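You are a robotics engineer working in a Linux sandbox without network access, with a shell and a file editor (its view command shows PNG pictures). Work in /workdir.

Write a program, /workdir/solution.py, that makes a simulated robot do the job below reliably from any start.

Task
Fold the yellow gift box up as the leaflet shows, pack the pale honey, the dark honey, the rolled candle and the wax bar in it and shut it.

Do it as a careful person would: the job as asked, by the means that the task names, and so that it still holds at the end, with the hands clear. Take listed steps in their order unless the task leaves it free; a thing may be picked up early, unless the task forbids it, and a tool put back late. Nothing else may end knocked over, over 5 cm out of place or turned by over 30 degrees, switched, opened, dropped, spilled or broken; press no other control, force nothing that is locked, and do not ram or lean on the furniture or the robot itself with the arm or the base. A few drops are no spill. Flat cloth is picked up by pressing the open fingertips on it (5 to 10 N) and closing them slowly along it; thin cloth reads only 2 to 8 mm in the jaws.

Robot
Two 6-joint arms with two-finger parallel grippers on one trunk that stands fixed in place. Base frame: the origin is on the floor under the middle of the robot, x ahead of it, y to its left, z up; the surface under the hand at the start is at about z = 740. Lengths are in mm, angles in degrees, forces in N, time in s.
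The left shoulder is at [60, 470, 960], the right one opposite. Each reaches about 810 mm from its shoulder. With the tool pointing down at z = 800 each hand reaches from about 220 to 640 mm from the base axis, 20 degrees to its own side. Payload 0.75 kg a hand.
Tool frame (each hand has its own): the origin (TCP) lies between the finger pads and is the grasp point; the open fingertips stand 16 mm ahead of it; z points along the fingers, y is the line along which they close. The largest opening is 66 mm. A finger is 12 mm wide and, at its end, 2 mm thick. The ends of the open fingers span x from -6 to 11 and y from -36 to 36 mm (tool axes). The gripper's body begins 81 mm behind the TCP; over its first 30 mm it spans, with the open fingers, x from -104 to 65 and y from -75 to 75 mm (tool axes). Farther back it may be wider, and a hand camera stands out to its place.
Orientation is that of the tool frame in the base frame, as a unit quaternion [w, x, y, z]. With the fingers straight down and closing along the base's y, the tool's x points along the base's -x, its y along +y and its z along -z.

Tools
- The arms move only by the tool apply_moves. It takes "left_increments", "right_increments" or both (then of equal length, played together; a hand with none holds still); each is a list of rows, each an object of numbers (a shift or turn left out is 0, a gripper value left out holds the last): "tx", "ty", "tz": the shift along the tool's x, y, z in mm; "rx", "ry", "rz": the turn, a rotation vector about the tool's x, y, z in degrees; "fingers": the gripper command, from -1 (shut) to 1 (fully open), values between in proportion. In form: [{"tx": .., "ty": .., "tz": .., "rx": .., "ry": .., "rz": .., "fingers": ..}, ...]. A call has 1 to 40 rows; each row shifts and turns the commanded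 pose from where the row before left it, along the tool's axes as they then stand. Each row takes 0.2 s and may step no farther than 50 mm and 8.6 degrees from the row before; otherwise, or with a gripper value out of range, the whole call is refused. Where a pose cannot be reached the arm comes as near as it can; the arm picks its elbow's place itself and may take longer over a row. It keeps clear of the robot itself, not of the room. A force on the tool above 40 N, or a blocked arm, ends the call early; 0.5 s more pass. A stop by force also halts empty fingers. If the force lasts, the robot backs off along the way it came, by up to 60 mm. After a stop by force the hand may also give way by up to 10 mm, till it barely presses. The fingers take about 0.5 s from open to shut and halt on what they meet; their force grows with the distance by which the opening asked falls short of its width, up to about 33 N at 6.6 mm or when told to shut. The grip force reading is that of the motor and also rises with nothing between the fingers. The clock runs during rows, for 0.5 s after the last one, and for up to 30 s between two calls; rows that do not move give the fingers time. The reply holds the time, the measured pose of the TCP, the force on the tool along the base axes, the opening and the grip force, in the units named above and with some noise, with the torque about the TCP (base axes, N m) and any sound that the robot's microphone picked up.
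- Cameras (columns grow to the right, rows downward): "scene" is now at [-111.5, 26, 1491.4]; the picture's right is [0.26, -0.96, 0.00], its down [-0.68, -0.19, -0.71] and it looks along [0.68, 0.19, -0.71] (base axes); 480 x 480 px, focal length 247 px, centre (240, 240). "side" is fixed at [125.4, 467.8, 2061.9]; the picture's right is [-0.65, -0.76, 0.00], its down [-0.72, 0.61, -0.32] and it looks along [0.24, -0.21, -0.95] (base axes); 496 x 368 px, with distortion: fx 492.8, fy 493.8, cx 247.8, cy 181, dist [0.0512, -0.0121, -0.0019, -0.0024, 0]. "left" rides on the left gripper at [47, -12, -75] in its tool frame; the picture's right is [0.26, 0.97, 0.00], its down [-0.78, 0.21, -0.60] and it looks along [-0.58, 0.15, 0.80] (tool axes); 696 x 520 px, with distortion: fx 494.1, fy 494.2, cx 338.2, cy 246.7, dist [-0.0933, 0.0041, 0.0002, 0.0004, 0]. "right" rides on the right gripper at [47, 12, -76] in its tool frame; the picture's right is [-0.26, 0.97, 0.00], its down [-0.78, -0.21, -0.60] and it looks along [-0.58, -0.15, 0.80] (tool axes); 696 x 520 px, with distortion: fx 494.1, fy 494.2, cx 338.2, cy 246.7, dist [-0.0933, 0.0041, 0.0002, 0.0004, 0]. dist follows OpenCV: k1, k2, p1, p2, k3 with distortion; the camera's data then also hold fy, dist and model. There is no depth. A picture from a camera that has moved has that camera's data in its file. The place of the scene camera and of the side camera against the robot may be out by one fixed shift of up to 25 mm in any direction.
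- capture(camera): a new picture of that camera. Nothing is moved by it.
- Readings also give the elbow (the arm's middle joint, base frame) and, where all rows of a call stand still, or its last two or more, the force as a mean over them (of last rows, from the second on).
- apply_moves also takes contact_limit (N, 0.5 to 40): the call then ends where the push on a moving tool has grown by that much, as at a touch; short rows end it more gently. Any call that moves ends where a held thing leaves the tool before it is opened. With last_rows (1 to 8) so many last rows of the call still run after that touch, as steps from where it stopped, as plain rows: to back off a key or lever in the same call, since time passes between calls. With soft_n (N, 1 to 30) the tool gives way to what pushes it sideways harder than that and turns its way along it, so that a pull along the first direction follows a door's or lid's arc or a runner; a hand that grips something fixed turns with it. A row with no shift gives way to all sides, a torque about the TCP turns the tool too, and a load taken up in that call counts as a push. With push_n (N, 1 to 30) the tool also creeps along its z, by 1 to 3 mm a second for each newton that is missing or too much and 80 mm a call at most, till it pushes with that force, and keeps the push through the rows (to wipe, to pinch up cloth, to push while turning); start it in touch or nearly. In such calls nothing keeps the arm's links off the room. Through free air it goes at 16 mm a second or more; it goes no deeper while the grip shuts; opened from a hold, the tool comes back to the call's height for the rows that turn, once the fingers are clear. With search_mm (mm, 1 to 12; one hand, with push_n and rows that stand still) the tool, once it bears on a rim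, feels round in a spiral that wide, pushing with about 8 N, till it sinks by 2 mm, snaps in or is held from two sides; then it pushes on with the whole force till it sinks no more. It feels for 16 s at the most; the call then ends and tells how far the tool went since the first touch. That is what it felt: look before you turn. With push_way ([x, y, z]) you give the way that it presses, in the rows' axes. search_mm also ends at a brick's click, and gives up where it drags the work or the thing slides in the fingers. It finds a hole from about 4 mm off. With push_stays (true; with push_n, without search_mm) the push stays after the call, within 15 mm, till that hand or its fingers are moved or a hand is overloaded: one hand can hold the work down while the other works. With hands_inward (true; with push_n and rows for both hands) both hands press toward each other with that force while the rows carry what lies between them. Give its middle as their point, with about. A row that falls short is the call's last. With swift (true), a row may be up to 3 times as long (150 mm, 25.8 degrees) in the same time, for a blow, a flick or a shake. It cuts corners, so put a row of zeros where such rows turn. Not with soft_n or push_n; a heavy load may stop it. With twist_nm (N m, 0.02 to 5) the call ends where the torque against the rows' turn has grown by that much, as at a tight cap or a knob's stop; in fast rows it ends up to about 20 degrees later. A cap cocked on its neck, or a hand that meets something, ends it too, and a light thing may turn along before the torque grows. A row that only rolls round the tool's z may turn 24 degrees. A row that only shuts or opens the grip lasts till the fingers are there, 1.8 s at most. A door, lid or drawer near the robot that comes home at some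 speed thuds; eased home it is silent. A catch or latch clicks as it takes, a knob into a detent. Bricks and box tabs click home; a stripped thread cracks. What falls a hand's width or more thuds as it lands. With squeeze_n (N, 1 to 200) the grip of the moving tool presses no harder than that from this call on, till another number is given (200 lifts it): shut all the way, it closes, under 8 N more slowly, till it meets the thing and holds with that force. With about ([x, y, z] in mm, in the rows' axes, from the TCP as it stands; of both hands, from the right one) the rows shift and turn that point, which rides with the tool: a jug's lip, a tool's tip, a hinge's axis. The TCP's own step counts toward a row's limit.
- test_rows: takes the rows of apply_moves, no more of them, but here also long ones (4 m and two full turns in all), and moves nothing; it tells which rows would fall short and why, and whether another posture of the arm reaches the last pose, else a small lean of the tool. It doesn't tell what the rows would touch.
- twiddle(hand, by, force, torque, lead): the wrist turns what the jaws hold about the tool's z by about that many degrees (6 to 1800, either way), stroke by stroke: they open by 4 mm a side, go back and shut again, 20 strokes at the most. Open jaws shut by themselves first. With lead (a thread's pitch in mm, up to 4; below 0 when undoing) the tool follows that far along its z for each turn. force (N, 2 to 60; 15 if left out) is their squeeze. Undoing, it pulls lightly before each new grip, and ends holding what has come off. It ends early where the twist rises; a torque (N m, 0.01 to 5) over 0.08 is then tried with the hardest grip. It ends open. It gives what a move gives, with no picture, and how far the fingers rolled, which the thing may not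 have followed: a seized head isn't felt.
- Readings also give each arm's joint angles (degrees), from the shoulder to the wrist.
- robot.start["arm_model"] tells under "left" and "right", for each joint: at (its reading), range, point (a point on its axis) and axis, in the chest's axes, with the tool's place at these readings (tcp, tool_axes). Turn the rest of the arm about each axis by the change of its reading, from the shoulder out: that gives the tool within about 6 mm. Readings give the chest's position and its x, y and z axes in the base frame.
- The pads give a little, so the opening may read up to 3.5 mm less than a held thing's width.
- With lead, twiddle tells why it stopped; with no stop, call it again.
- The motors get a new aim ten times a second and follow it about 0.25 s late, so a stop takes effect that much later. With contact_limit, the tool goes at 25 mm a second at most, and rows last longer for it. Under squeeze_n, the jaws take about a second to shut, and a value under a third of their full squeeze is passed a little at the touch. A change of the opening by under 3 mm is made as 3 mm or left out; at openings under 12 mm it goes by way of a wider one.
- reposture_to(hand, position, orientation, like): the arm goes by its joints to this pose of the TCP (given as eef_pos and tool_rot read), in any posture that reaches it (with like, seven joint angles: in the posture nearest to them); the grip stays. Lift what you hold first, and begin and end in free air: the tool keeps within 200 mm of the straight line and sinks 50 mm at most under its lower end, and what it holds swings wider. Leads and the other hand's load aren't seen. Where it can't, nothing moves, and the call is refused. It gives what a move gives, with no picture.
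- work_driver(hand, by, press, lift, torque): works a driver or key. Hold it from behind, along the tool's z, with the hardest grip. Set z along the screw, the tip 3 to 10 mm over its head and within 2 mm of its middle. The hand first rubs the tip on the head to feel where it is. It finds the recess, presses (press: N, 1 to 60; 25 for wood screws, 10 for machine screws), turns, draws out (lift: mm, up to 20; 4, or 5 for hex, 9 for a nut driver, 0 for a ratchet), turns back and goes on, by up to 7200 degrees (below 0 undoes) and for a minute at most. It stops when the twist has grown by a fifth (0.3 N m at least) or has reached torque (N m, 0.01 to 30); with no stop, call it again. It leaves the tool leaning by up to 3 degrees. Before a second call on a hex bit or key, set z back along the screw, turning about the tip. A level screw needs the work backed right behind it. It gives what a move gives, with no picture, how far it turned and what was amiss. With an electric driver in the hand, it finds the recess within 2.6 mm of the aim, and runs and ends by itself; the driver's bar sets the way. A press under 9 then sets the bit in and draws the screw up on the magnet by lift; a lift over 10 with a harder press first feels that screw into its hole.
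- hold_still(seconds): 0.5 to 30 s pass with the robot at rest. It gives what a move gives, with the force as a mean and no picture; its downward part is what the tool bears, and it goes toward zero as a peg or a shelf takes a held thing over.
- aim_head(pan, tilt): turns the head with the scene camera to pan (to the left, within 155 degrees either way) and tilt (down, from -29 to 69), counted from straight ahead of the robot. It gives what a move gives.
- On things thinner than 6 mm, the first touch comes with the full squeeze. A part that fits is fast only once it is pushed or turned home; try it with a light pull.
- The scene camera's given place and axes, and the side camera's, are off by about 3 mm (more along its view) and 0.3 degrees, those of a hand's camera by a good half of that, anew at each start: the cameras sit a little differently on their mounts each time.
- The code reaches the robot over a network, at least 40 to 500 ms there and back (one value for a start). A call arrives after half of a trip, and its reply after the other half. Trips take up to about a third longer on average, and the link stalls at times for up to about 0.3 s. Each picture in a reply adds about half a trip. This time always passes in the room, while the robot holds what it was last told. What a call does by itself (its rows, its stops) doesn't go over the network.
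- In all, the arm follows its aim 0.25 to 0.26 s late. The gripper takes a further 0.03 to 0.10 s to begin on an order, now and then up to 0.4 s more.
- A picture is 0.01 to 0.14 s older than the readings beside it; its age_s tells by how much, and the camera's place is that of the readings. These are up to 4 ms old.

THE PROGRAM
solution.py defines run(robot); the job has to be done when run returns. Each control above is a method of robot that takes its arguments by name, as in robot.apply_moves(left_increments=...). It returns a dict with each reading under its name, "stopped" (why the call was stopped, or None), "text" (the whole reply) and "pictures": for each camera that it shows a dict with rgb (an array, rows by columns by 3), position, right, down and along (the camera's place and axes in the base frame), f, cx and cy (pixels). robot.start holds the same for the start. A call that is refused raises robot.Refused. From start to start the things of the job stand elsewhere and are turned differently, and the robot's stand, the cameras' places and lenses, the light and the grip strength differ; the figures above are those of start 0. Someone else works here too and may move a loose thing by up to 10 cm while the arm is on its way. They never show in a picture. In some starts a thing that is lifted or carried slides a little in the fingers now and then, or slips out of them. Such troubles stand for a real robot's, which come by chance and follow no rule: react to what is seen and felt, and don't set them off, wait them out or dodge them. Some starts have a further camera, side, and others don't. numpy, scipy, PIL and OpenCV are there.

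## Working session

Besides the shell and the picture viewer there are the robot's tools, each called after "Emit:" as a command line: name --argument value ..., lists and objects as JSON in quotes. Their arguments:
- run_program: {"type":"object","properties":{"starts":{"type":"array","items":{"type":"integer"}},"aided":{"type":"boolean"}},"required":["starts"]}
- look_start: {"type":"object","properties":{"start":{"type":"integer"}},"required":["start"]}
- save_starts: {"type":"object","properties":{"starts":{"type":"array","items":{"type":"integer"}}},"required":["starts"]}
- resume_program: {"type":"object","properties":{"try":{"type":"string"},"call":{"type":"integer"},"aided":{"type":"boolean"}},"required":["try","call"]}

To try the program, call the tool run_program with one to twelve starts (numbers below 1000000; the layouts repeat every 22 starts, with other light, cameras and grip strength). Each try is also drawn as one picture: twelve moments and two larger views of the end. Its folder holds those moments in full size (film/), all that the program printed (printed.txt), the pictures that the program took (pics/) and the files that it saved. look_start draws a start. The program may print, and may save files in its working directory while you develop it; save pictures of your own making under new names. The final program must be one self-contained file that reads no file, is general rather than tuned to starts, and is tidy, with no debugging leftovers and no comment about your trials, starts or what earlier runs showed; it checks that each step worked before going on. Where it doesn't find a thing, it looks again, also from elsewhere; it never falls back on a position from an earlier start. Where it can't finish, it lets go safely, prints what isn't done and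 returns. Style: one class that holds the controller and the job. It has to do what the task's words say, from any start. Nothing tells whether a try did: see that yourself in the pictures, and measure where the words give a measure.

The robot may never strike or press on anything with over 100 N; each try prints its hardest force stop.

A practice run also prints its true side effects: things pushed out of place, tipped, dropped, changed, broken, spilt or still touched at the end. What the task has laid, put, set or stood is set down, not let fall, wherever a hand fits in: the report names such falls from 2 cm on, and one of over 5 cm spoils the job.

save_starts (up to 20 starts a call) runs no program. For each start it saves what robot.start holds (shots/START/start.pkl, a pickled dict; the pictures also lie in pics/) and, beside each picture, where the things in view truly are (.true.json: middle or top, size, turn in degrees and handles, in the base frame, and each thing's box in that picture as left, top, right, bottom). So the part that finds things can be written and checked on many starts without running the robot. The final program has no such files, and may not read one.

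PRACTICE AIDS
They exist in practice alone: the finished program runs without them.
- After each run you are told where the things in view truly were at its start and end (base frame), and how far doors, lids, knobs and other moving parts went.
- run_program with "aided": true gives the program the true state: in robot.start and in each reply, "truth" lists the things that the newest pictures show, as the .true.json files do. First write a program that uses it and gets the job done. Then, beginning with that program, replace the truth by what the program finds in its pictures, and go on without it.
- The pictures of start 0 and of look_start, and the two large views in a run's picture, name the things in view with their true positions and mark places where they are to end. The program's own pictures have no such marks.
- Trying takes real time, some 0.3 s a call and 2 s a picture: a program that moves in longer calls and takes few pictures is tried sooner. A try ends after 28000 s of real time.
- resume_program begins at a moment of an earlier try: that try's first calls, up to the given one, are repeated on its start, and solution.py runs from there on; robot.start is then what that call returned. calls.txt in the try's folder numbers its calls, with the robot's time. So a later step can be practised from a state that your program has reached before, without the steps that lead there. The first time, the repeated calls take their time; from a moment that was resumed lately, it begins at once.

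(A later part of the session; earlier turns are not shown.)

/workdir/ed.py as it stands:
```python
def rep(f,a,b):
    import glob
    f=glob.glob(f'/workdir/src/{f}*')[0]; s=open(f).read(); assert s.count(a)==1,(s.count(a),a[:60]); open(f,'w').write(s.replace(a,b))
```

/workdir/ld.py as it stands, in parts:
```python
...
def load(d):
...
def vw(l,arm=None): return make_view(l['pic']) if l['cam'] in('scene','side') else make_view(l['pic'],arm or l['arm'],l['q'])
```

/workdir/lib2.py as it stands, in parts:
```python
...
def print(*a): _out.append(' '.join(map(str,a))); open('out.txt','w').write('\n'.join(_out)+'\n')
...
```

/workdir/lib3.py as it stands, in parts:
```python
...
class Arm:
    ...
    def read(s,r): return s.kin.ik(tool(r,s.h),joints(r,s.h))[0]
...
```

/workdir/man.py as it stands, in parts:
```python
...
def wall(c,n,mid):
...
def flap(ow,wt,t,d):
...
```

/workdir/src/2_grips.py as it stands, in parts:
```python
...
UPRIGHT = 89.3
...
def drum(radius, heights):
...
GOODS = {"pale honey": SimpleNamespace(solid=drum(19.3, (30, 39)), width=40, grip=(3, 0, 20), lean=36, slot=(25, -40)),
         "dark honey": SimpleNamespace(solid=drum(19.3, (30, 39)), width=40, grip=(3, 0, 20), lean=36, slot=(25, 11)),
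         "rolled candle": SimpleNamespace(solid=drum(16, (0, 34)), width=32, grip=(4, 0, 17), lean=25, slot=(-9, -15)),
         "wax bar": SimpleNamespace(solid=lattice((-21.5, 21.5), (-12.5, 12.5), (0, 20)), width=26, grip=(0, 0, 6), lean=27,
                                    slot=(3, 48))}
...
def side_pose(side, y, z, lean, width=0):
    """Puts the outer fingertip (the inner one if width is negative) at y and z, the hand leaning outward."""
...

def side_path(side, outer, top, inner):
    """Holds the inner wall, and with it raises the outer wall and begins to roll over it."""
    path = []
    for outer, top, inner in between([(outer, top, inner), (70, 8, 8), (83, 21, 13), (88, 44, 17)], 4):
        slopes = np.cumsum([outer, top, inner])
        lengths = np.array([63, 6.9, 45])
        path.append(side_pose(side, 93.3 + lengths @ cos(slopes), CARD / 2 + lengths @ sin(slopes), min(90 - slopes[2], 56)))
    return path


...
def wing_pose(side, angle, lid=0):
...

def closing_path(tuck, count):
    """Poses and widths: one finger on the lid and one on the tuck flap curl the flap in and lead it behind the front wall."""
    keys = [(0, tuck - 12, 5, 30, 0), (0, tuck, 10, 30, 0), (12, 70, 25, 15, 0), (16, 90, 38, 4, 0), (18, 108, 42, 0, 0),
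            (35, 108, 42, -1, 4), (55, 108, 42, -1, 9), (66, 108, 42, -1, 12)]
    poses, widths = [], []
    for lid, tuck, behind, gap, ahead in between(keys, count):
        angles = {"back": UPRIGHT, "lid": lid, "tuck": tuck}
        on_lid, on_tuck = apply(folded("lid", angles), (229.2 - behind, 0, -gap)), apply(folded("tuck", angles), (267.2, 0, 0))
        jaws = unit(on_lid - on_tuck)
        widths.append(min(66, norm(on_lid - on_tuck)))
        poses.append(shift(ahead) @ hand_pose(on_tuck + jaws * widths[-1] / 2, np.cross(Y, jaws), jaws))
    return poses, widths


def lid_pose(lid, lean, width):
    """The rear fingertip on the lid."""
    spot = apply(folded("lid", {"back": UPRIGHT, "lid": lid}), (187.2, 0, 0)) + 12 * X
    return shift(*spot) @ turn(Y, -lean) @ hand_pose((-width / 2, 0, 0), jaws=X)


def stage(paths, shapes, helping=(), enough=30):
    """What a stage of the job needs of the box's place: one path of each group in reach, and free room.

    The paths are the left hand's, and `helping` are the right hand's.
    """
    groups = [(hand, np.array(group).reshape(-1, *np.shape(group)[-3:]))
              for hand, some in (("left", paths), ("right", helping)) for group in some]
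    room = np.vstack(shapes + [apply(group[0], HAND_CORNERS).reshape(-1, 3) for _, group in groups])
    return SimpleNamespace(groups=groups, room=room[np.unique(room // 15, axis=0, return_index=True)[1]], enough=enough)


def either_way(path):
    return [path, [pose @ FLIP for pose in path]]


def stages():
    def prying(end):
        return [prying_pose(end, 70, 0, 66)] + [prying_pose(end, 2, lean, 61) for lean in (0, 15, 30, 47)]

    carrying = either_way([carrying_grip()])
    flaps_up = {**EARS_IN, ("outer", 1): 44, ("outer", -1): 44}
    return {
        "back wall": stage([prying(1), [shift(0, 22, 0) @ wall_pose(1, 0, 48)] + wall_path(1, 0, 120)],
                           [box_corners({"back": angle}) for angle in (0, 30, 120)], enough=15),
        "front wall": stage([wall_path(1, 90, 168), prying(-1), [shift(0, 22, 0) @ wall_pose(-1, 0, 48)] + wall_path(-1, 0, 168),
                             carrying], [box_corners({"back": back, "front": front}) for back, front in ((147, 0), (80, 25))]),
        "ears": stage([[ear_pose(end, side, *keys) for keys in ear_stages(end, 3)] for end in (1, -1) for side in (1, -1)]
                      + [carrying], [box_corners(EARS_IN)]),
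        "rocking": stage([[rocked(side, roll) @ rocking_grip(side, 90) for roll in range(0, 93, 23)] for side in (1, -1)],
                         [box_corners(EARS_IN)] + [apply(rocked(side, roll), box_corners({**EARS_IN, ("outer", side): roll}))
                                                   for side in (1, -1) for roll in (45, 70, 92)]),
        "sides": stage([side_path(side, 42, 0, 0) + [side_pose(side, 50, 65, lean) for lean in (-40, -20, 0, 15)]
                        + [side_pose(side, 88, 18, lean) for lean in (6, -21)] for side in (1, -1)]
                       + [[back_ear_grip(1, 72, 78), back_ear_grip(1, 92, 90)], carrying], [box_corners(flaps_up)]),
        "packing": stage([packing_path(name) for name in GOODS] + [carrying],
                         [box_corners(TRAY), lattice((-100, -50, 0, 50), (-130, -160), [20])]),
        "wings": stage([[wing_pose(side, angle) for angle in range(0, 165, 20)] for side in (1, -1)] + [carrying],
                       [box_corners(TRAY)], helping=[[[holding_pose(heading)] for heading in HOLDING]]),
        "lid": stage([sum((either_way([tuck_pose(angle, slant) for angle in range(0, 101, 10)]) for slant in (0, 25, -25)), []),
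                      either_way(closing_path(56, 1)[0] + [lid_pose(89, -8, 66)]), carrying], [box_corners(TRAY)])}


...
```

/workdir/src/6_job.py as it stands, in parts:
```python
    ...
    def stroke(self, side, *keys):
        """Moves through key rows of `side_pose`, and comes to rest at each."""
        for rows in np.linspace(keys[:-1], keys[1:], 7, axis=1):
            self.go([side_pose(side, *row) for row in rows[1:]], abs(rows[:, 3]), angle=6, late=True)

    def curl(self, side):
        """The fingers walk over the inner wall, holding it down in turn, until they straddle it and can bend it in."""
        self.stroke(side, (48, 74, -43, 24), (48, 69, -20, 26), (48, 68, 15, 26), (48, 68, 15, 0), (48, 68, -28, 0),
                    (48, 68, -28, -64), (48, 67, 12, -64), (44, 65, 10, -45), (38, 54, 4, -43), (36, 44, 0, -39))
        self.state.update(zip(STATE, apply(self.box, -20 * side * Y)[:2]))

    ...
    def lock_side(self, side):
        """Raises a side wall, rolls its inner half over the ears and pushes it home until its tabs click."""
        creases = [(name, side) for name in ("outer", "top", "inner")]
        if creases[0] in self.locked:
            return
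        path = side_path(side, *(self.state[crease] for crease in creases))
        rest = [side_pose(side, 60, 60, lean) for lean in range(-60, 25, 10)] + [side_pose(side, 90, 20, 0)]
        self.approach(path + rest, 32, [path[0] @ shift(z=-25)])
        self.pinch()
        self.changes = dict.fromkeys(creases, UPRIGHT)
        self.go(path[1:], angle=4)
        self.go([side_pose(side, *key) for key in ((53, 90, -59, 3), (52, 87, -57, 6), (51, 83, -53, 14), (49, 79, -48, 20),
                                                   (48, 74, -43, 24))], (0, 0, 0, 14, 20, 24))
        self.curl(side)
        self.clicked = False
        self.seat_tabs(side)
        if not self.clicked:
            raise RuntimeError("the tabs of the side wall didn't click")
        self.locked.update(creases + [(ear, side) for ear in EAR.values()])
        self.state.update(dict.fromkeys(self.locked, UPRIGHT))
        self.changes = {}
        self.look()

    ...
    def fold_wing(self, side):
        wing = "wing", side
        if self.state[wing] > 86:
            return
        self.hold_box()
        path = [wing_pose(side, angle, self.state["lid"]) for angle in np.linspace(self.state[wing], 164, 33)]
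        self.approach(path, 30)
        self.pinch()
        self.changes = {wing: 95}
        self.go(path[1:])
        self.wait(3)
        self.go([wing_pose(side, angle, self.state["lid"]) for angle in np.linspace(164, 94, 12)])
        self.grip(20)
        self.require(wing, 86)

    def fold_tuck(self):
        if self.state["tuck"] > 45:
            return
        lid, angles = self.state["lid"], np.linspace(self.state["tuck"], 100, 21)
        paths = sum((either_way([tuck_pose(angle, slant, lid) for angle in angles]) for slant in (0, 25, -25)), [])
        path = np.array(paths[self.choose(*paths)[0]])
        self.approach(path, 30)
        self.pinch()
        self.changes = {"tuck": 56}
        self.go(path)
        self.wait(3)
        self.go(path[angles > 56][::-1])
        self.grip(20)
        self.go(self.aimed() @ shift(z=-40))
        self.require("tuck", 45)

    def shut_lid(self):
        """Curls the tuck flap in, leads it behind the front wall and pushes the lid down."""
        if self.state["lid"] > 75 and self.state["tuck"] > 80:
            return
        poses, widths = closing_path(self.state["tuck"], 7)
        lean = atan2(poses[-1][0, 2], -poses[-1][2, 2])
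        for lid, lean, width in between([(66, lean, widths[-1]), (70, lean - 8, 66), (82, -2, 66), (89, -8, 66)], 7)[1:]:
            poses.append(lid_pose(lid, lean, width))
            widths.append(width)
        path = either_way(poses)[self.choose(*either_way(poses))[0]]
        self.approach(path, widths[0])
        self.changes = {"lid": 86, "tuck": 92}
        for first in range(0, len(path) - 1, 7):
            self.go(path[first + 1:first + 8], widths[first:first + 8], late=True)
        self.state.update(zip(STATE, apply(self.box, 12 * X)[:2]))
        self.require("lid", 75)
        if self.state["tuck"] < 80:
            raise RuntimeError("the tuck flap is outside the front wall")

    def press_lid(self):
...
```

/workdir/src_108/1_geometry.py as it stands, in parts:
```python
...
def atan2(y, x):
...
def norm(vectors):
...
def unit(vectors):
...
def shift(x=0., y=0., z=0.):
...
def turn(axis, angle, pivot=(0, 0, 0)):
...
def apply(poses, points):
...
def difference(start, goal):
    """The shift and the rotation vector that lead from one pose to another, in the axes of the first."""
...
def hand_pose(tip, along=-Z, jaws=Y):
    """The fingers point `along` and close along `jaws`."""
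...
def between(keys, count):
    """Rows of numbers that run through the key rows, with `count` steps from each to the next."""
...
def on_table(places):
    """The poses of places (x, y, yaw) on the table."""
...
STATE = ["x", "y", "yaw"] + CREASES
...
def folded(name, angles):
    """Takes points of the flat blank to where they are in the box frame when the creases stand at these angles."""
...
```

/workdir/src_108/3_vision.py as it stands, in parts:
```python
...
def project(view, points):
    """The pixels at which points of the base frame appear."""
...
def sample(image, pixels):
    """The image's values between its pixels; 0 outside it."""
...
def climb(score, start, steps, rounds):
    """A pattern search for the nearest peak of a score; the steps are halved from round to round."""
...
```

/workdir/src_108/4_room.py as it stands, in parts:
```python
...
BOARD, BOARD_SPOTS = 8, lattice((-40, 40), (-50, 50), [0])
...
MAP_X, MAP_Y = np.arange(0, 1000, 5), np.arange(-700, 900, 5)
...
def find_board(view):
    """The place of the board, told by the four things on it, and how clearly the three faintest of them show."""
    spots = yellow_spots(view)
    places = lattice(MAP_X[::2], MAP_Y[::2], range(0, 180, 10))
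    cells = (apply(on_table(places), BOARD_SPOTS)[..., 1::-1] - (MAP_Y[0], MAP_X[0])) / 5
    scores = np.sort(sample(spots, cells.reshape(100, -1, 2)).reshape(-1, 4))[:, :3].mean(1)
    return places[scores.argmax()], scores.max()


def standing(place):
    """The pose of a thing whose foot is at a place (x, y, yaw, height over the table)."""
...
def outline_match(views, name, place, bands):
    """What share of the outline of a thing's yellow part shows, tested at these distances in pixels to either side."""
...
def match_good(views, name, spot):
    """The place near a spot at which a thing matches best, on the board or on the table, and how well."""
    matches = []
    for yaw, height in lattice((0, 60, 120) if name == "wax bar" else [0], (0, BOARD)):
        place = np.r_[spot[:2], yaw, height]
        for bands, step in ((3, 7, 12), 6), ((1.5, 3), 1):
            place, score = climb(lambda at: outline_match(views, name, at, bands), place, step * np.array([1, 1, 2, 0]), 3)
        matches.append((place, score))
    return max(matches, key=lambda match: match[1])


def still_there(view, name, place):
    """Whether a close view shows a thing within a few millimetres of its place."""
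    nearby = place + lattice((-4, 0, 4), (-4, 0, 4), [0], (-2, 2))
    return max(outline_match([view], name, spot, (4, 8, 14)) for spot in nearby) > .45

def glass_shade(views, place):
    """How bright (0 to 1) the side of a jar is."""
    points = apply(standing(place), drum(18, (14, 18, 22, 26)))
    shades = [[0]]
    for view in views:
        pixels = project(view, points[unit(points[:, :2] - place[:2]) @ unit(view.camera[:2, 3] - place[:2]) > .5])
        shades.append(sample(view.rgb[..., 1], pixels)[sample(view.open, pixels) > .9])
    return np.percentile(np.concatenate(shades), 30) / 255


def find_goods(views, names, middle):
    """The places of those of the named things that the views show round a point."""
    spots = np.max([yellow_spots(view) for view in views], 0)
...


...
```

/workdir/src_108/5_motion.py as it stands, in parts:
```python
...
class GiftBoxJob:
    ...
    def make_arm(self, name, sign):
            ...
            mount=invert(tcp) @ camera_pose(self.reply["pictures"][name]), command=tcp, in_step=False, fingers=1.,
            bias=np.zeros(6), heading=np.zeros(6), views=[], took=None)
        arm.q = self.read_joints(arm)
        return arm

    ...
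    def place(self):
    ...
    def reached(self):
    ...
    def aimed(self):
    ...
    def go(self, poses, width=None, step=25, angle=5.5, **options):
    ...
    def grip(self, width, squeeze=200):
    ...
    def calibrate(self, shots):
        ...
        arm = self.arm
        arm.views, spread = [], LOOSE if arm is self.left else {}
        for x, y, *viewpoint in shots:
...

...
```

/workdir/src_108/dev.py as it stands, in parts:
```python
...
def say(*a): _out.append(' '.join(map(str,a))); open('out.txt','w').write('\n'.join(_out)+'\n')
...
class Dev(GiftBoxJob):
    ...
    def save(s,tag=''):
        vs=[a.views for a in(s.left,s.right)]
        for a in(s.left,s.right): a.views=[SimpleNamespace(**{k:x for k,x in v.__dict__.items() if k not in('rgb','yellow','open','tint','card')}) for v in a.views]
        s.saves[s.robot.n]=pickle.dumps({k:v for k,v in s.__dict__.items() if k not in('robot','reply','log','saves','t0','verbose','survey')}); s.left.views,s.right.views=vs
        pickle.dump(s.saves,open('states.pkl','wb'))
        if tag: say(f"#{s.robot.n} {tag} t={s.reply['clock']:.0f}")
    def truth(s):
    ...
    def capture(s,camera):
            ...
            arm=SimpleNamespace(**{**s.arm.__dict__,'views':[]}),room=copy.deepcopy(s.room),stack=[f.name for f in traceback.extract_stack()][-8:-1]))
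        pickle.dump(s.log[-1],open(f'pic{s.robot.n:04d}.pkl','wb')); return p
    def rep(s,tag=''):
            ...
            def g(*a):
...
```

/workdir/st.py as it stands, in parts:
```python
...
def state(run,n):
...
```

```bash
cd /workdir && grep -B11 "FAIL rock" data/108_start6/out.txt | grep -v travel | sed 's/  */ /g; s/\[ /[/g' | cut -c1-140; for s in 3 6 11 19; do grep STILL data/108_start$s/out.txt | awk '{printf "%s %s  ", substr($2,1,1), $5}'; echo; done; grep GOODS data/108_start19/out.txt | sed 's/  */ /g' | cut -c1-200 | head -4; grep -B3 "FAIL fold_ear" data/108_start15/out.txt | cut -c1-150; cat ld.py | cut -c1-200
```

```text
214 settle [-57 20 21] e [1.7 0.7 1. ] F [-3 -1 -6] w 39.8 box[-4 -9 1]-1/0 
215 take_front_wall [-57 20 21] e [-0.6 -0.8 -0.6] F [-1 0 4] w 1.8 box[-4 -9 1]-1/0 
216 grip [-57 20 21] e [-0.7 -0.8 -0.6] F [-1 -1 4] w 1.8 box[-5 -9 1]-1/0 
217 rock [-99 -117 106] e [1.2 5.6 0.9] F [-3 6 3] w 1.8 box[-38 -99 83]22/51 fw=70 rfe=82 bw=67 row=48
218 rock [-99 -117 106] e [0.7 -0.3 0.5] F [-4 6 5] w 1.8 box[-38 -103 84]25/53 row=52
219 wait [-99 -117 106] e [0.7 -0.4 0.5] F [-4 6 5] w 1.8 box[-38 -103 84]25/53 
220 rock [-56 20 21] e [2. -2.2 3.1] F [-7 -4 16] w 2.1 box[-3 -15 1]-2/0 fw=90 row=23
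221 rock [-57 20 21] e [1.2 1.8 0.5] F [5 3 -4] w 29.9 box[-3 -15 1]-2/0 fw=86
222 rock [-59 45 76] e [0.2 -0.6 1.7] F [-1 -1 -6] w 29.9 box[-2 -15 1]-2/0 
LOOK 1 [395.2 459.2 -1.2] d [4.1 9.2 1. ] row=23/22
FAIL rock (-1,) the crease ('outer', -1) stands at 23 degrees only
p 0.02  p 0.65  d 0.95  r 0.78  w 0.76  
p 0.88  d 0.82  r 0.89  w 0.87  
p 0.83  p 0.77  d 0.60  d 0.95  r 0.68  r 0.76  w 0.75  w 0.73  
p 0.75  d 0.79  r 0.81  r 0.75  w 0.91  w 0.80  
GOODS right pale [376.8 -98.5 17.5 8. ] d[13.8 5.5] dark [403. -23.5 -24.5 8. ] d[11. 5.5] roll [ 470.8 -131.5 16.5 8. ] d[13.8 7.5] wax [497.5 -56. -19.5 8. ] d[12.5 8. ]
GOODS left pale [410.5 -23. 8. 8. ] d[47.5 81. ]
GOODS left dark [ 379.5 -103.2 23.5 8. ] d[ -41.5 -505.2]
GOODS right roll [ 471. -132.5 13. 8. ] d[14. 6.5]
181 travel [  21 -115  306] e [ 1.1  0.  -0.9] F [ 1  0 -6] w 7.7 box[-9  5  1]-3/0 
181 STOP reposture_to was refused: it found no way there; nothing moved [  21 -115  306] e [ 1.1  0.  -0.9] F [ 1  0 -6] w 7.7 box[-9  5  1]-3/0 
LOOK 0 [354.2 458.3  -2.2] d [ 6.8 -3.9 -0.5] bw=78/70 rbe=-0/92
FAIL fold_ear (1, -1) reposture_to was refused: it found no way there; nothing moved
import glob,pickle,time,sys
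exec(compile(''.join(open(_f).read() for _f in sorted(glob.glob('/workdir/src/[0-9]*.py'))),'solution.py','exec'))
from plot import grid
np.set_printoptions(precision=1,suppress=True,linewidth=200)
exec(open('/workdir/src/truth.py').read())
def mkarm(start,h):
    import lib3
    k=lib3.Kin(start,h); return SimpleNamespace(name=h,sign=k.sg,shoulder=k.o,limits=k.rng,errors=np.zeros(15),mount=invert(lib3.tool(start,h))@camera_pose(start['pictures'][h]))
def readq(arm,r):
    import lib3
    return nearest_joints(arm,lib3.tool(r,arm.name),lib3.joints(r,arm.name))
def draw(v,flip=True):
    im=(v.rgb[...,::-1]*(.6+.4*v.open[...,None])).astype(np.uint8).copy(); e=v.edges
    for p,n,f,m in zip(e.pixel,e.normal,e.found,e.miss): cv2.circle(im,tuple(((p+n*m)*8).astype(int).tolist()),10,(255,0,0) if f and abs(m)<2 else (0,0,255),-1,16,3)
    return im[::-1,::-1].copy() if flip else im
def load(d):
    L=[pickle.load(open(f,'rb')) for f in sorted(glob.glob(d+'/pic*.pkl'))]
    for l in L: l['pic']['rgb']=cv2.imdecode(l['pic']['rgb'],1)
    return L
def vw(l,arm=None): return make_view(l['pic']) if l['cam'] in('scene','side') else make_view(l['pic'],arm or l['arm'],l['q'])
```

```bash
cd /workdir && for r in 108_start{0,1,3,4,6,11,14,19}; do echo -n "${r#*start}: "; awk '/step10/,/step12/' data/$r/out.txt | grep -E "^[0-9]+ rock \[ *-9" | sed 's/.*F \[\([^]]*\)\] w \([0-9.]*\) box\[[^]]*\]/\2 /; s/[lr]\(fe\|be\|wt\|iw\)=[0-9-]*//g; s/bw=[0-9]*//; s/  */ /g' | tr '\n' '|'; echo; done
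cat > t1.py <<'E'
from ld import *
ims=[]
for r in '108_start19','108_start3','108_start6','108_start11','106_start2','106_start5','106_start9':
  L=[l for l in load('data/'+r) if 'look_at_goods' in l['stack']][:4]
  for a,b in zip(L[::2],L[1::2]):
    vs=[vw(a),vw(b)]; g=find_goods(vs,list(GOODS),np.array(a['things']['pale honey']['centre']))
    ps=[min(g.values(),key=lambda p:norm(p[:2]-a['things'][k]['centre'][:2])) for k in list(GOODS)[:2]]
    print(r,a['cam'],[round(glass_shade(vs,p),2) for p in ps],[round(float(outline_match(vs,'pale honey',p,(1.5,3))),2) for p in ps],norm(g['pale honey']-ps[0])<1)
    if r=='108_start19' and a['cam']=='left': ims=[v.rgb[::-1,::-1,::-1] for v in vs]
cv2.imwrite('v/a.png',np.hstack(ims))
E
python3 t1.py | sed 's/np.float64//g'
```

```text
0: 1.8 57/83 fw=81 row=83|1.8 -54/81 fw=80 low=81 |
1: 2.0 50/78 fw=78 row=77|2.0 -58/84 fw=81 low=84|
3: 1.9 56/83 fw=80 row=83 |1.9 -32/86 fw=80 low=86|
4: 1.9 57/83 fw=80 row=83 |1.9 -30/88 fw=82 low=88|
6: 1.8 22/51 fw=70 row=48|1.8 25/53 row=52|1.8 56/85 fw=83 row=85|1.8 62/88 row=88|1.8 -49/78 fw=78 low=77 |1.8 -54/80 low=79|
11: 1.9 58/85 fw=82 row=84 |1.9 -59/84 fw=80 low=83 |
14: 1.8 54/83 fw=82 row=82 |1.8 59/85 row=84|1.8 -32/87 fw=80 low=87|
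19: 1.8 46/77 fw=78 row=76|1.8 51/79 row=79 |1.8 -48/77 fw=78 low=75 |1.8 -53/79 low=78|
108_start19 right [(0.57), (0.19)] [0.83, 0.84] True
108_start19 left [(0.12), (0.12)] [0.58, 0.58] True
108_start3 right [(0.65), (0.16)] [0.83, 0.63] True
108_start3 left [(0.56), (0.09)] [0.76, 0.87] True
108_start6 right [(0.63), (0.17)] [0.85, 0.77] True
108_start6 left [(0.52), (0.11)] [0.75, 0.81] True
108_start11 right [(0.43), (0.16)] [0.67, 0.8] True
108_start11 right [(0.31), (0.1)] [0.55, 0.84] True
106_start2 right [(0.5), (0.16)] [0.81, 0.8] True
106_start2 left [(0.5), (0.12)] [0.81, 0.77] True
106_start5 right [(0.43), (0.15)] [0.8, 0.82] True
106_start5 left [(0.44), (0.09)] [0.83, 0.85] True
106_start9 right [(0.5), (0.21)] [0.62, 0.58] True
106_start9 right [(0.51), (0.12)] [0.74, 0.82] True[ WARN:0@54.769] global loadsave.cpp:1063 imwrite_ Unsupported depth image for selected encoder is fallbacked to CV_8U.
```

View /workdir/v/a.png

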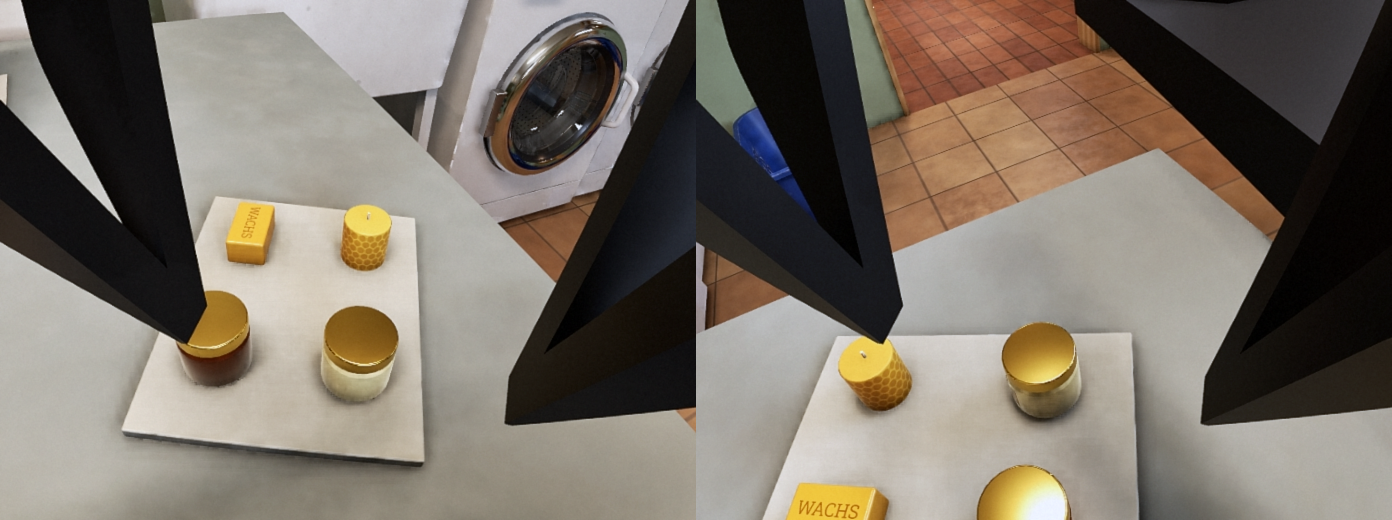

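```bash
cd /workdir && cat > t2.py <<'E'
from ld import *
def hue(views,place):
    points = apply(standing(place), drum(18, (14, 18, 22, 26))); c=[[[1,1,1]]]
    for view in views:
        pixels = project(view, points[unit(points[:, :2] - place[:2]) @ unit(view.camera[:2, 3] - place[:2]) > .5])
        c.append(sample(view.rgb, pixels)[sample(view.open, pixels) > .9])
    c=np.concatenate(c); return np.median(c[:,1]/(c[:,0]+5))
R=[]
for r in sorted(glob.glob('data/10[68]_*')):
  L=[l for l in load(r) if 'look_at_goods' in l['stack']]
  for a,b in zip(L[::2],L[1::2]):
    vs=[vw(a),vw(b)]
    for k in GOODS:
        if k not in a['seen']+b['seen'] or b['things'][k]['centre'][1]>200: continue
        t=np.array(b['things'][k]['centre'][:2])+np.array([b['state']['x']-b['T']['x'],b['state']['y']-b['T']['y']]).clip(-12,12)
        want=(not a['room'].goods) or k==list(a['room'].goods)[0]
        for n in list(GOODS)[1:]:
            p,s=match_good(vs,n,t); own=np.mean([climb(lambda at: outline_match([v],n,at,(1.5,3))-.02*norm(at-p),p,(1,1,0,0),2)[1] for v in vs if sample(v.open,project(v,apply(standing(p),GOODS[n].solid))).mean()>.8] or [0])
            R.append((r[5:],a['n'],k,n,want,s,outline_match(vs,n,p,(2,4,6)),own,glass_shade(vs,p),hue(vs,p)))
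pickle.dump(R,open('v/R.pkl','wb'))
E
time python3 t2.py; cat > t3.py <<'E'
import pickle,numpy as np
R=pickle.load(open('v/R.pkl','rb')); np.set_printoptions(precision=2,suppress=True)
for k in 'pale honey','dark honey','rolled candle','wax bar':
  for n in 'dark honey','rolled candle','wax bar':
    A=np.array([r[5:] for r in R if r[2]==k and r[3]==n and r[4]]); print(k[:4],n[:4],len(A),*[np.percentile(A[:,i],[0,10,50,100]) for i in range(5 if n[0]=='d' else 3)])
E
python3 t3.py
```

```text
pale dark 24 [0.52 0.64 0.76 0.84] [0.55 0.61 0.83 0.89] [0.64 0.68 0.81 0.84] [0.22 0.33 0.51 0.65] [0.73 0.77 0.88 0.92]
pale roll 24 [0.25 0.29 0.37 0.5 ] [0.32 0.39 0.48 0.62] [0.26 0.31 0.37 0.53]
pale wax  24 [0.2  0.25 0.3  0.39] [0.27 0.34 0.39 0.52] [0.   0.23 0.29 0.39]
dark dark 24 [0.58 0.72 0.81 0.88] [0.46 0.78 0.87 0.92] [0.59 0.76 0.83 0.88] [0.05 0.08 0.15 0.21] [0.52 0.55 0.63 0.68]
dark roll 24 [0.2  0.28 0.39 0.49] [0.27 0.36 0.49 0.6 ] [0.2  0.32 0.4  0.49]
dark wax  24 [0.26 0.27 0.3  0.38] [0.34 0.35 0.4  0.52] [0.26 0.27 0.31 0.48]
roll dark 26 [0.34 0.36 0.49 0.6 ] [0.46 0.48 0.64 0.76] [0.4  0.41 0.5  0.61] [0.09 0.11 0.31 0.5 ] [0.58 0.62 0.7  0.91]
roll roll 26 [0.71 0.76 0.83 0.89] [0.78 0.83 0.9  0.93] [0.74 0.76 0.84 0.89]
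roll wax  26 [0.31 0.33 0.35 0.5 ] [0.42 0.43 0.48 0.6 ] [0.31 0.33 0.35 0.5 ]
wax  dark 25 [0.22 0.27 0.35 0.48] [0.3  0.36 0.46 0.63] [0.22 0.27 0.35 0.48] [0.15 0.2  0.39 0.59] [0.63 0.68 0.76 0.9 ]
wax  roll 25 [0.26 0.29 0.38 0.55] [0.36 0.4  0.5  0.7 ] [0.26 0.29 0.38 0.55]
wax  wax  25 [0.74 0.77 0.81 0.9 ] [0.83 0.84 0.88 0.94] [0.75 0.78 0.83 0.9 ]
real	1m14.225s
user	1m14.031s
sys	0m0.233s
```

```bash
cd /workdir && cat > e1.py <<'E'
from ed import rep
# memory
rep(5,"heading=np.zeros(6), views=[], took=None)","heading=np.zeros(6), took=None)")
s=open('src/5_motion.py').read().replace('arm.views','views'); open('src/5_motion.py','w').write(s)
s=open('src/dev.py').read()
a=s.index("        vs=[a.views"); b=s.index("        s.saves[s.robot.n]"); s=s[:a]+s[b:]
s=s.replace("; s.left.views,s.right.views=vs","").replace("'wb')); return p","'wb')); s.log[-1]=0; return p")
s=s.replace("""say(f"#{s.robot.n} {tag} t={s.reply['clock']:.0f}")""","""say(f"#{s.robot.n} {tag} t={s.reply['clock']:.0f}",*([__import__('resource').getrusage(0).ru_maxrss//1000] if tag=='END' else []))""")
open('src/dev.py','w').write(s)
rep(4,'''    cells = (apply(on_table(places), BOARD_SPOTS)[..., 1::-1] - (MAP_Y[0], MAP_X[0])) / 5
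    scores = np.sort(sample(spots, cells.reshape(100, -1, 2)).reshape(-1, 4))[:, :3].mean(1)
''','''    cells = ((apply(on_table(part), BOARD_SPOTS)[..., 1::-1] - (MAP_Y[0], MAP_X[0])) / 5 for part in np.array_split(places, 20))
    scores = np.concatenate([np.sort(sample(spots, part))[:, :3].mean(1) for part in cells])
''')
# goods
rep(4,'''        matches.append((place, score))
    return max(matches, key=lambda match: match[1])
''','''        matches.append((place, score))
    place, _ = max(matches, key=lambda match: match[1])
    clear = [view for view in views if sample(view.open, project(view, apply(standing(place), GOODS[name].solid))).mean() > .8]
    scores = [climb(lambda at: outline_match([view], name, at, (1.5, 3)) - .02 * norm(at - place), place, (1, 1, 0, 0), 2)[1]
              for view in clear]
    return place, np.mean(scores or [0])
''')
s=open('src/4_room.py').read()
a=s.index("def glass_shade"); b=s.index("def find_goods")
s=s[:a]+'''def paleness(views, place):
    """Above 0 if the side of a jar is bright and yellowish, below 0 if it is dark and reddish."""
    points = apply(standing(place), drum(18, (14, 18, 22, 26)))
    values = [[0]]
    for view in views:
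        pixels = project(view, points[unit(points[:, :2] - place[:2]) @ unit(view.camera[:2, 3] - place[:2]) > .5])
        red, green, _ = sample(view.rgb, pixels)[sample(view.open, pixels) > .9].T
        values.append(green / (red + 5) + green / 255 - 1)
    return np.median(np.concatenate(values))


'''+s[b:].replace("glass_shade(","paleness(")
open('src/4_room.py','w').write(s)
# sides
rep(2,"def side_path(side, outer, top, inner):","def side_path(side, outer, top, inner, length=45):")
rep(2,'"""Holds the inner wall, and with it raises','"""Holds the inner wall a length from its crease, and with it raises')
rep(2,"np.array([63, 6.9, 45])","np.array([63, 6.9, length])")
rep(6,'''        path = side_path(side, *(self.state[crease] for crease in creases))
''','''        angles = [self.state[crease] for crease in creases]
        path = side_path(side, *angles)
''')
rep(6,'''        self.go(path[1:], angle=4)
        self.go([side_pose''','''        short = difference(self.reached(), path[0])[0][2]
        self.go(side_path(side, *angles, 46.5 + short)[1:], angle=4)
        self.go([side_pose''')
rep(6,'''        for rows in np.linspace(keys[:-1], keys[1:], 7, axis=1):
            self.go([side_pose(side, *row) for row in rows[1:]], abs(rows[:, 3]), angle=6, late=True)
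''','''        for start, stop in zip(keys, keys[1:]):
            rows = np.linspace(start, stop, max(7, abs(stop[3] - start[3]) // 5))
            self.go([side_pose(side, *row) for row in rows[1:]], abs(rows[:, 3]), angle=6, late=True)
            if (self.reached() - self.aimed())[2, 3] > 11:
                raise RuntimeError("the inner wall is caught on the ears")
''')
rep(6,'''(48, 74, -43, 24), (48, 69, -20, 26), (48, 68, 15, 26), (48, 68, 15, 0), (48, 68, -28, 0),
                    (48, 68, -28, -64), (48, 67, 12, -64), (44, 65, 10, -45), (38, 54, 4, -43), (36, 44, 0, -39))
        self.state.update(zip(STATE, apply(self.box, -20 * side * Y)[:2]))''','''(48, 74, -43, 24), (47, 69, -20, 26), (46, 68, 15, 26), (45, 68, 15, 0), (44, 68, -28, 0),
                    (41, 68, -28, -64), (40, 67, 12, -64), (36, 65, 10, -45), (30, 54, 4, -43), (28, 44, 0, -39))
        self.state.update(zip(STATE, apply(self.box, -28 * side * Y)[:2]))''')
# wings
rep(6,'''        self.go([wing_pose(side, angle, self.state["lid"]) for angle in np.linspace(164, 94, 12)])
        self.grip(20)
''','''        self.go([path[-1]] * 4, (0, 30))
        self.go(path[-1] @ shift(z=-45), step=8)
''')
rep(6,'np.linspace(self.state["tuck"], 100, 21)','np.linspace(self.state["tuck"], 105, 21)')
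rep(2,"for angle in range(0, 101, 10)])","for angle in range(0, 106, 15)])")
# lid
s=open('src/2_grips.py').read()
a=s.index("def closing_path"); b=s.index("def stage(")
s=s[:a]+'''def lid_pose(lid, lean, width):
    """The rear fingertip on the lid."""
    spot = apply(folded("lid", {"back": UPRIGHT, "lid": lid}), (187.2, 0, 0)) + 12 * X
    return shift(*spot) @ turn(Y, -lean) @ hand_pose((-width / 2, 0, 0), jaws=X)


def closing_path(lid, tuck, count):
    """Poses and widths that shut the lid from these angles.

    One finger on the lid and one on the tuck flap curl the flap in and lead it behind the front wall. The first
    then pushes the lid down, while the second guides the flap.
    """
    least = min(lid, 40)
    keys = [(lid, tuck - 12, 5, 30, 0), (lid, tuck, 10, 30, 0), (max(lid, 12), max(tuck, 70), 25, 15, 0),
            (max(least, 16), 90, 38, 4, 0), (max(least, 18), 108, 42, 0, 0), (max(least, 35), 108, 42, -1, 4),
            (55, 108, 42, -1, 9), (66, 108, 42, -1, 12)]
    poses, widths = [], []
    for lid, tuck, behind, gap, ahead in between(keys, count):
        angles = {"back": UPRIGHT, "lid": lid, "tuck": tuck}
        on_lid, on_tuck = apply(folded("lid", angles), (229.2 - behind, 0, -gap)), apply(folded("tuck", angles), (267.2, 0, 0))
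        jaws = unit(on_lid - on_tuck)
        widths.append(min(66, norm(on_lid - on_tuck)))
        poses.append(shift(ahead) @ hand_pose(on_tuck + jaws * widths[-1] / 2, np.cross(Y, jaws), jaws))
    pushing = between([(lid, atan2(jaws[2], jaws[0]), widths[-1]), (80, 7, 47), (84, -2, 66), (89, -8, 66)], count)[1:]
    return poses + [lid_pose(*key) for key in pushing], widths + list(pushing[:, 2])


'''+s[b:].replace("closing_path(56, 1)[0] + [lid_pose(89, -8, 66)]","closing_path(0, 56, 1)[0]")
open('src/2_grips.py','w').write(s)
s=open('src/6_job.py').read()
a=s.index('        poses, widths = closing_path('); b=s.index("        path = either_way(poses)")
s=s[:a]+'        poses, widths = closing_path(self.state["lid"], self.state["tuck"], 7)\n'+s[b:]
s=s.replace('''        if self.state["tuck"] < 80:
            raise RuntimeError("the tuck flap is outside the front wall")
''','').replace('if self.state["lid"] > 75 and self.state["tuck"] > 80:','if self.state["lid"] > 75:')
s=s.replace('"""Curls the tuck flap in, leads it behind the front wall and pushes the lid down."""','"""The lid stays down only with its tuck flap behind the front wall; otherwise it springs back half way."""')
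open('src/6_job.py','w').write(s)
E
python3 e1.py; cat > t1.py <<'E'
from ld import *
import lib3
for l,t in (0,56),(48,69):
  P,W=closing_path(l,t,1)
  for p,w in zip(P,W): print(apply(p,[[0,-w/2,0],[0,w/2,0]])[:,::2].round().tolist(),round(atan2(p[0,2],-p[2,2])),round(w),end=' ; ')
  print()
E
python3 t1.py; ./mk < dryjob.txt; python3 dry.py "[3]" | cut -c1-200; ./mk < full.txt; rm -rf src_109; cp -r src src_109
```

```text
[[34.0, 203.0], [90.0, 169.0]] -31 66 ; [[28.0, 197.0], [86.0, 166.0]] -28 66 ; [[-2.0, 179.0], [57.0, 151.0]] -26 65 ; [[-9.0, 162.0], [44.0, 135.0]] -27 59 ; [[-7.0, 148.0], [38.0, 129.0]] -22 49 ; [[-25.0, 126.0], [23.0, 121.0]] -6 49 ; [[-36.0, 93.0], [12.0, 104.0]] 14 49 ; [[-36.0, 73.0], [8.0, 93.0]] 25 49 ; [[-44.0, 73.0], [3.0, 78.0]] 7 47 ; [[-64.0, 76.0], [2.0, 74.0]] -2 66 ; [[-64.0, 77.0], [2.0, 68.0]] -8 66 ; 
[[-61.0, 131.0], [-0.0, 158.0]] 24 66 ; [[-58.0, 123.0], [1.0, 153.0]] 27 66 ; [[-58.0, 123.0], [6.0, 134.0]] 10 65 ; [[-43.0, 126.0], [16.0, 123.0]] -3 59 ; [[-34.0, 118.0], [15.0, 118.0]] 0 49 ; [[-30.0, 118.0], [19.0, 117.0]] -1 49 ; [[-36.0, 93.0], [12.0, 104.0]] 14 49 ; [[-36.0, 73.0], [8.0, 93.0]] 25 49 ; [[-44.0, 73.0], [3.0, 78.0]] 7 47 ; [[-64.0, 76.0], [2.0, 74.0]] -2 66 ; [[-64.0, 77.0], [2.0, 68.0]] -8 66 ; 
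3 ok 236 554 DRY 300,380,-4 m30| 405,380,-14 m27| 425,380,-8 m30| 445,390,-12 m27| m27| m27| m27| m27| (8, 7, [193, 321, 771], ['fold_ear', 'sweep_ear', 'go']) FAIL lock_side (1,) the inner wall is ca
 HALT the arm can't reach the work; 
```

```bash
cd /workdir && cat dry.py | cut -c1-260 | head -30; for r in 108_start{3,4,6,11,14,19} 106_start{2,5,9}; do awk '/step14/,/step16/' data/$r/out.txt | grep stroke | sed 's/.* e \[\([^]]*\)\].*/\1/' | awk '{if($3>m)m=$3}END{printf "%s ",m}'; done
```

```text
import sys,pickle,os,runpy,json,glob
from lib3 import *
class Refused(Exception): pass
g=runpy.run_path('/workdir/solution.py')
class Mock:
    Refused=Refused; seen=0
    def __init__(s,n):
        s.start=pickle.load(open(f'/workdir/shots/{n}/start.pkl','rb')); s.st=dict(s.start); s.k={h:Kin(s.start,h) for h in('left','right')}
        s.c={h:tool(s.start,h) for h in s.k}; s.n=0; s.lay=n
        s.st['truth']=s.start['truth']=[t for f in glob.glob(f'/workdir/shots/{n}/pics/*.true.json') for t in json.load(open(f))['things']]; s.st['text']=''
    def apply_moves(s,**k):
        s.n+=1; s.st['clock']+=.8
        for h in s.k:
            for i,r in enumerate(k.get(h+'_increments',[])):
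                t=[r.get(a,0) for a in('tx','ty','tz')]; w=[r.get(a,0) for a in('rx','ry','rz')]; s.st['clock']+=.2
                if np.linalg.norm(t)>50 or np.linalg.norm(w)>8.6: print('STEP',s.n,h,i,t,w)
                s.c[h]=s.c[h]@T(rv(w),t); q,e=s.k[h].ik(s.c[h],joints(s.st,h)); s.st[h+'_joint angles']=list(np.insert(q,2,0))
                if e>0 and s.n!=s.seen: s.seen=s.n; print('REACH',s.lay,s.n,h,i,q,round(e),[f.name for f in __import__('traceback').extract_stack()][-9:-4])
                if 'fingers' in r: s.st[h+'_gripper_width']=max(2,33*(1+r['fingers']))
            M=s.c[h]; s.st[h+'_eef_pos']=list(M[:3,3]); s.st[h+'_tool_rot']=list(np.roll(Rot.from_matrix(M[:3,:3]).as_quat(),1))
        return dict(s.st)
    def reposture_to(s,hand,position,orientation,like):
        s.n+=1; s.st['clock']+=3; M=s.c[hand]=T(qR(orientation),position); s.st[hand+'_joint angles']=like; s.st[hand+'_eef_pos']=position; s.st[hand+'_tool_rot']=orientation; return dict(s.st)
    def __getattr__(s,a):
        def f(**k): s.n+=1; s.st['clock']+=k.get('seconds',0)+.4; return dict(s.st)
        return f
os.makedirs('/tmp/dry',exist_ok=True); os.chdir('/tmp/dry')
for n in eval(sys.argv[1]) if len(sys.argv)>1 else [0]:
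    m=Mock(n); g['_out'].clear(); g['run'](m); print(n,'ok',m.n,round(m.st['clock']),*[l for l in g['_out'] if l.startswith(('HALT','DRY'))],end='; ')
3.4 3.4 4.8 4.6 4.3 1.5 2.9 3.1 3.4 
```

```bash
cd /workdir && python3 -c "
from ed import rep
rep(6,'[2, 3] > 11:','[2, 3] > 9:')"; sed -i 's/^    def snapshot(s): pass/&\n    def reached(s): return s.aimed()/' dryjob.txt; ./mk < dryjob.txt; python3 dry.py "[3,14]" | cut -c1-200; ./mk < full.txt; rm -rf src_109; cp -r src src_109
```

```text
3 ok 376 954 DRY 300,380,-4 m30| 405,380,-14 m27| 425,380,-8 m30| 445,390,-12 m27| 445,335,20 m30| 385,255,12 m30| 445,270,26 m30| (23, 23, [208, -16, 839], ['pack', 'take', 'go']) 
; 14 ok 386 987 DRY 310,405,16 m30| 435,420,-2 360,450,-4 m30| 395,450,0 m30| 455,445,-4 m27| 465,405,30 m30| 350,285,14 m26| 445,285,26 m30| (17, 2, [202, 607, 836], ['g', 'raise_wall', 'go']) 
; 
```

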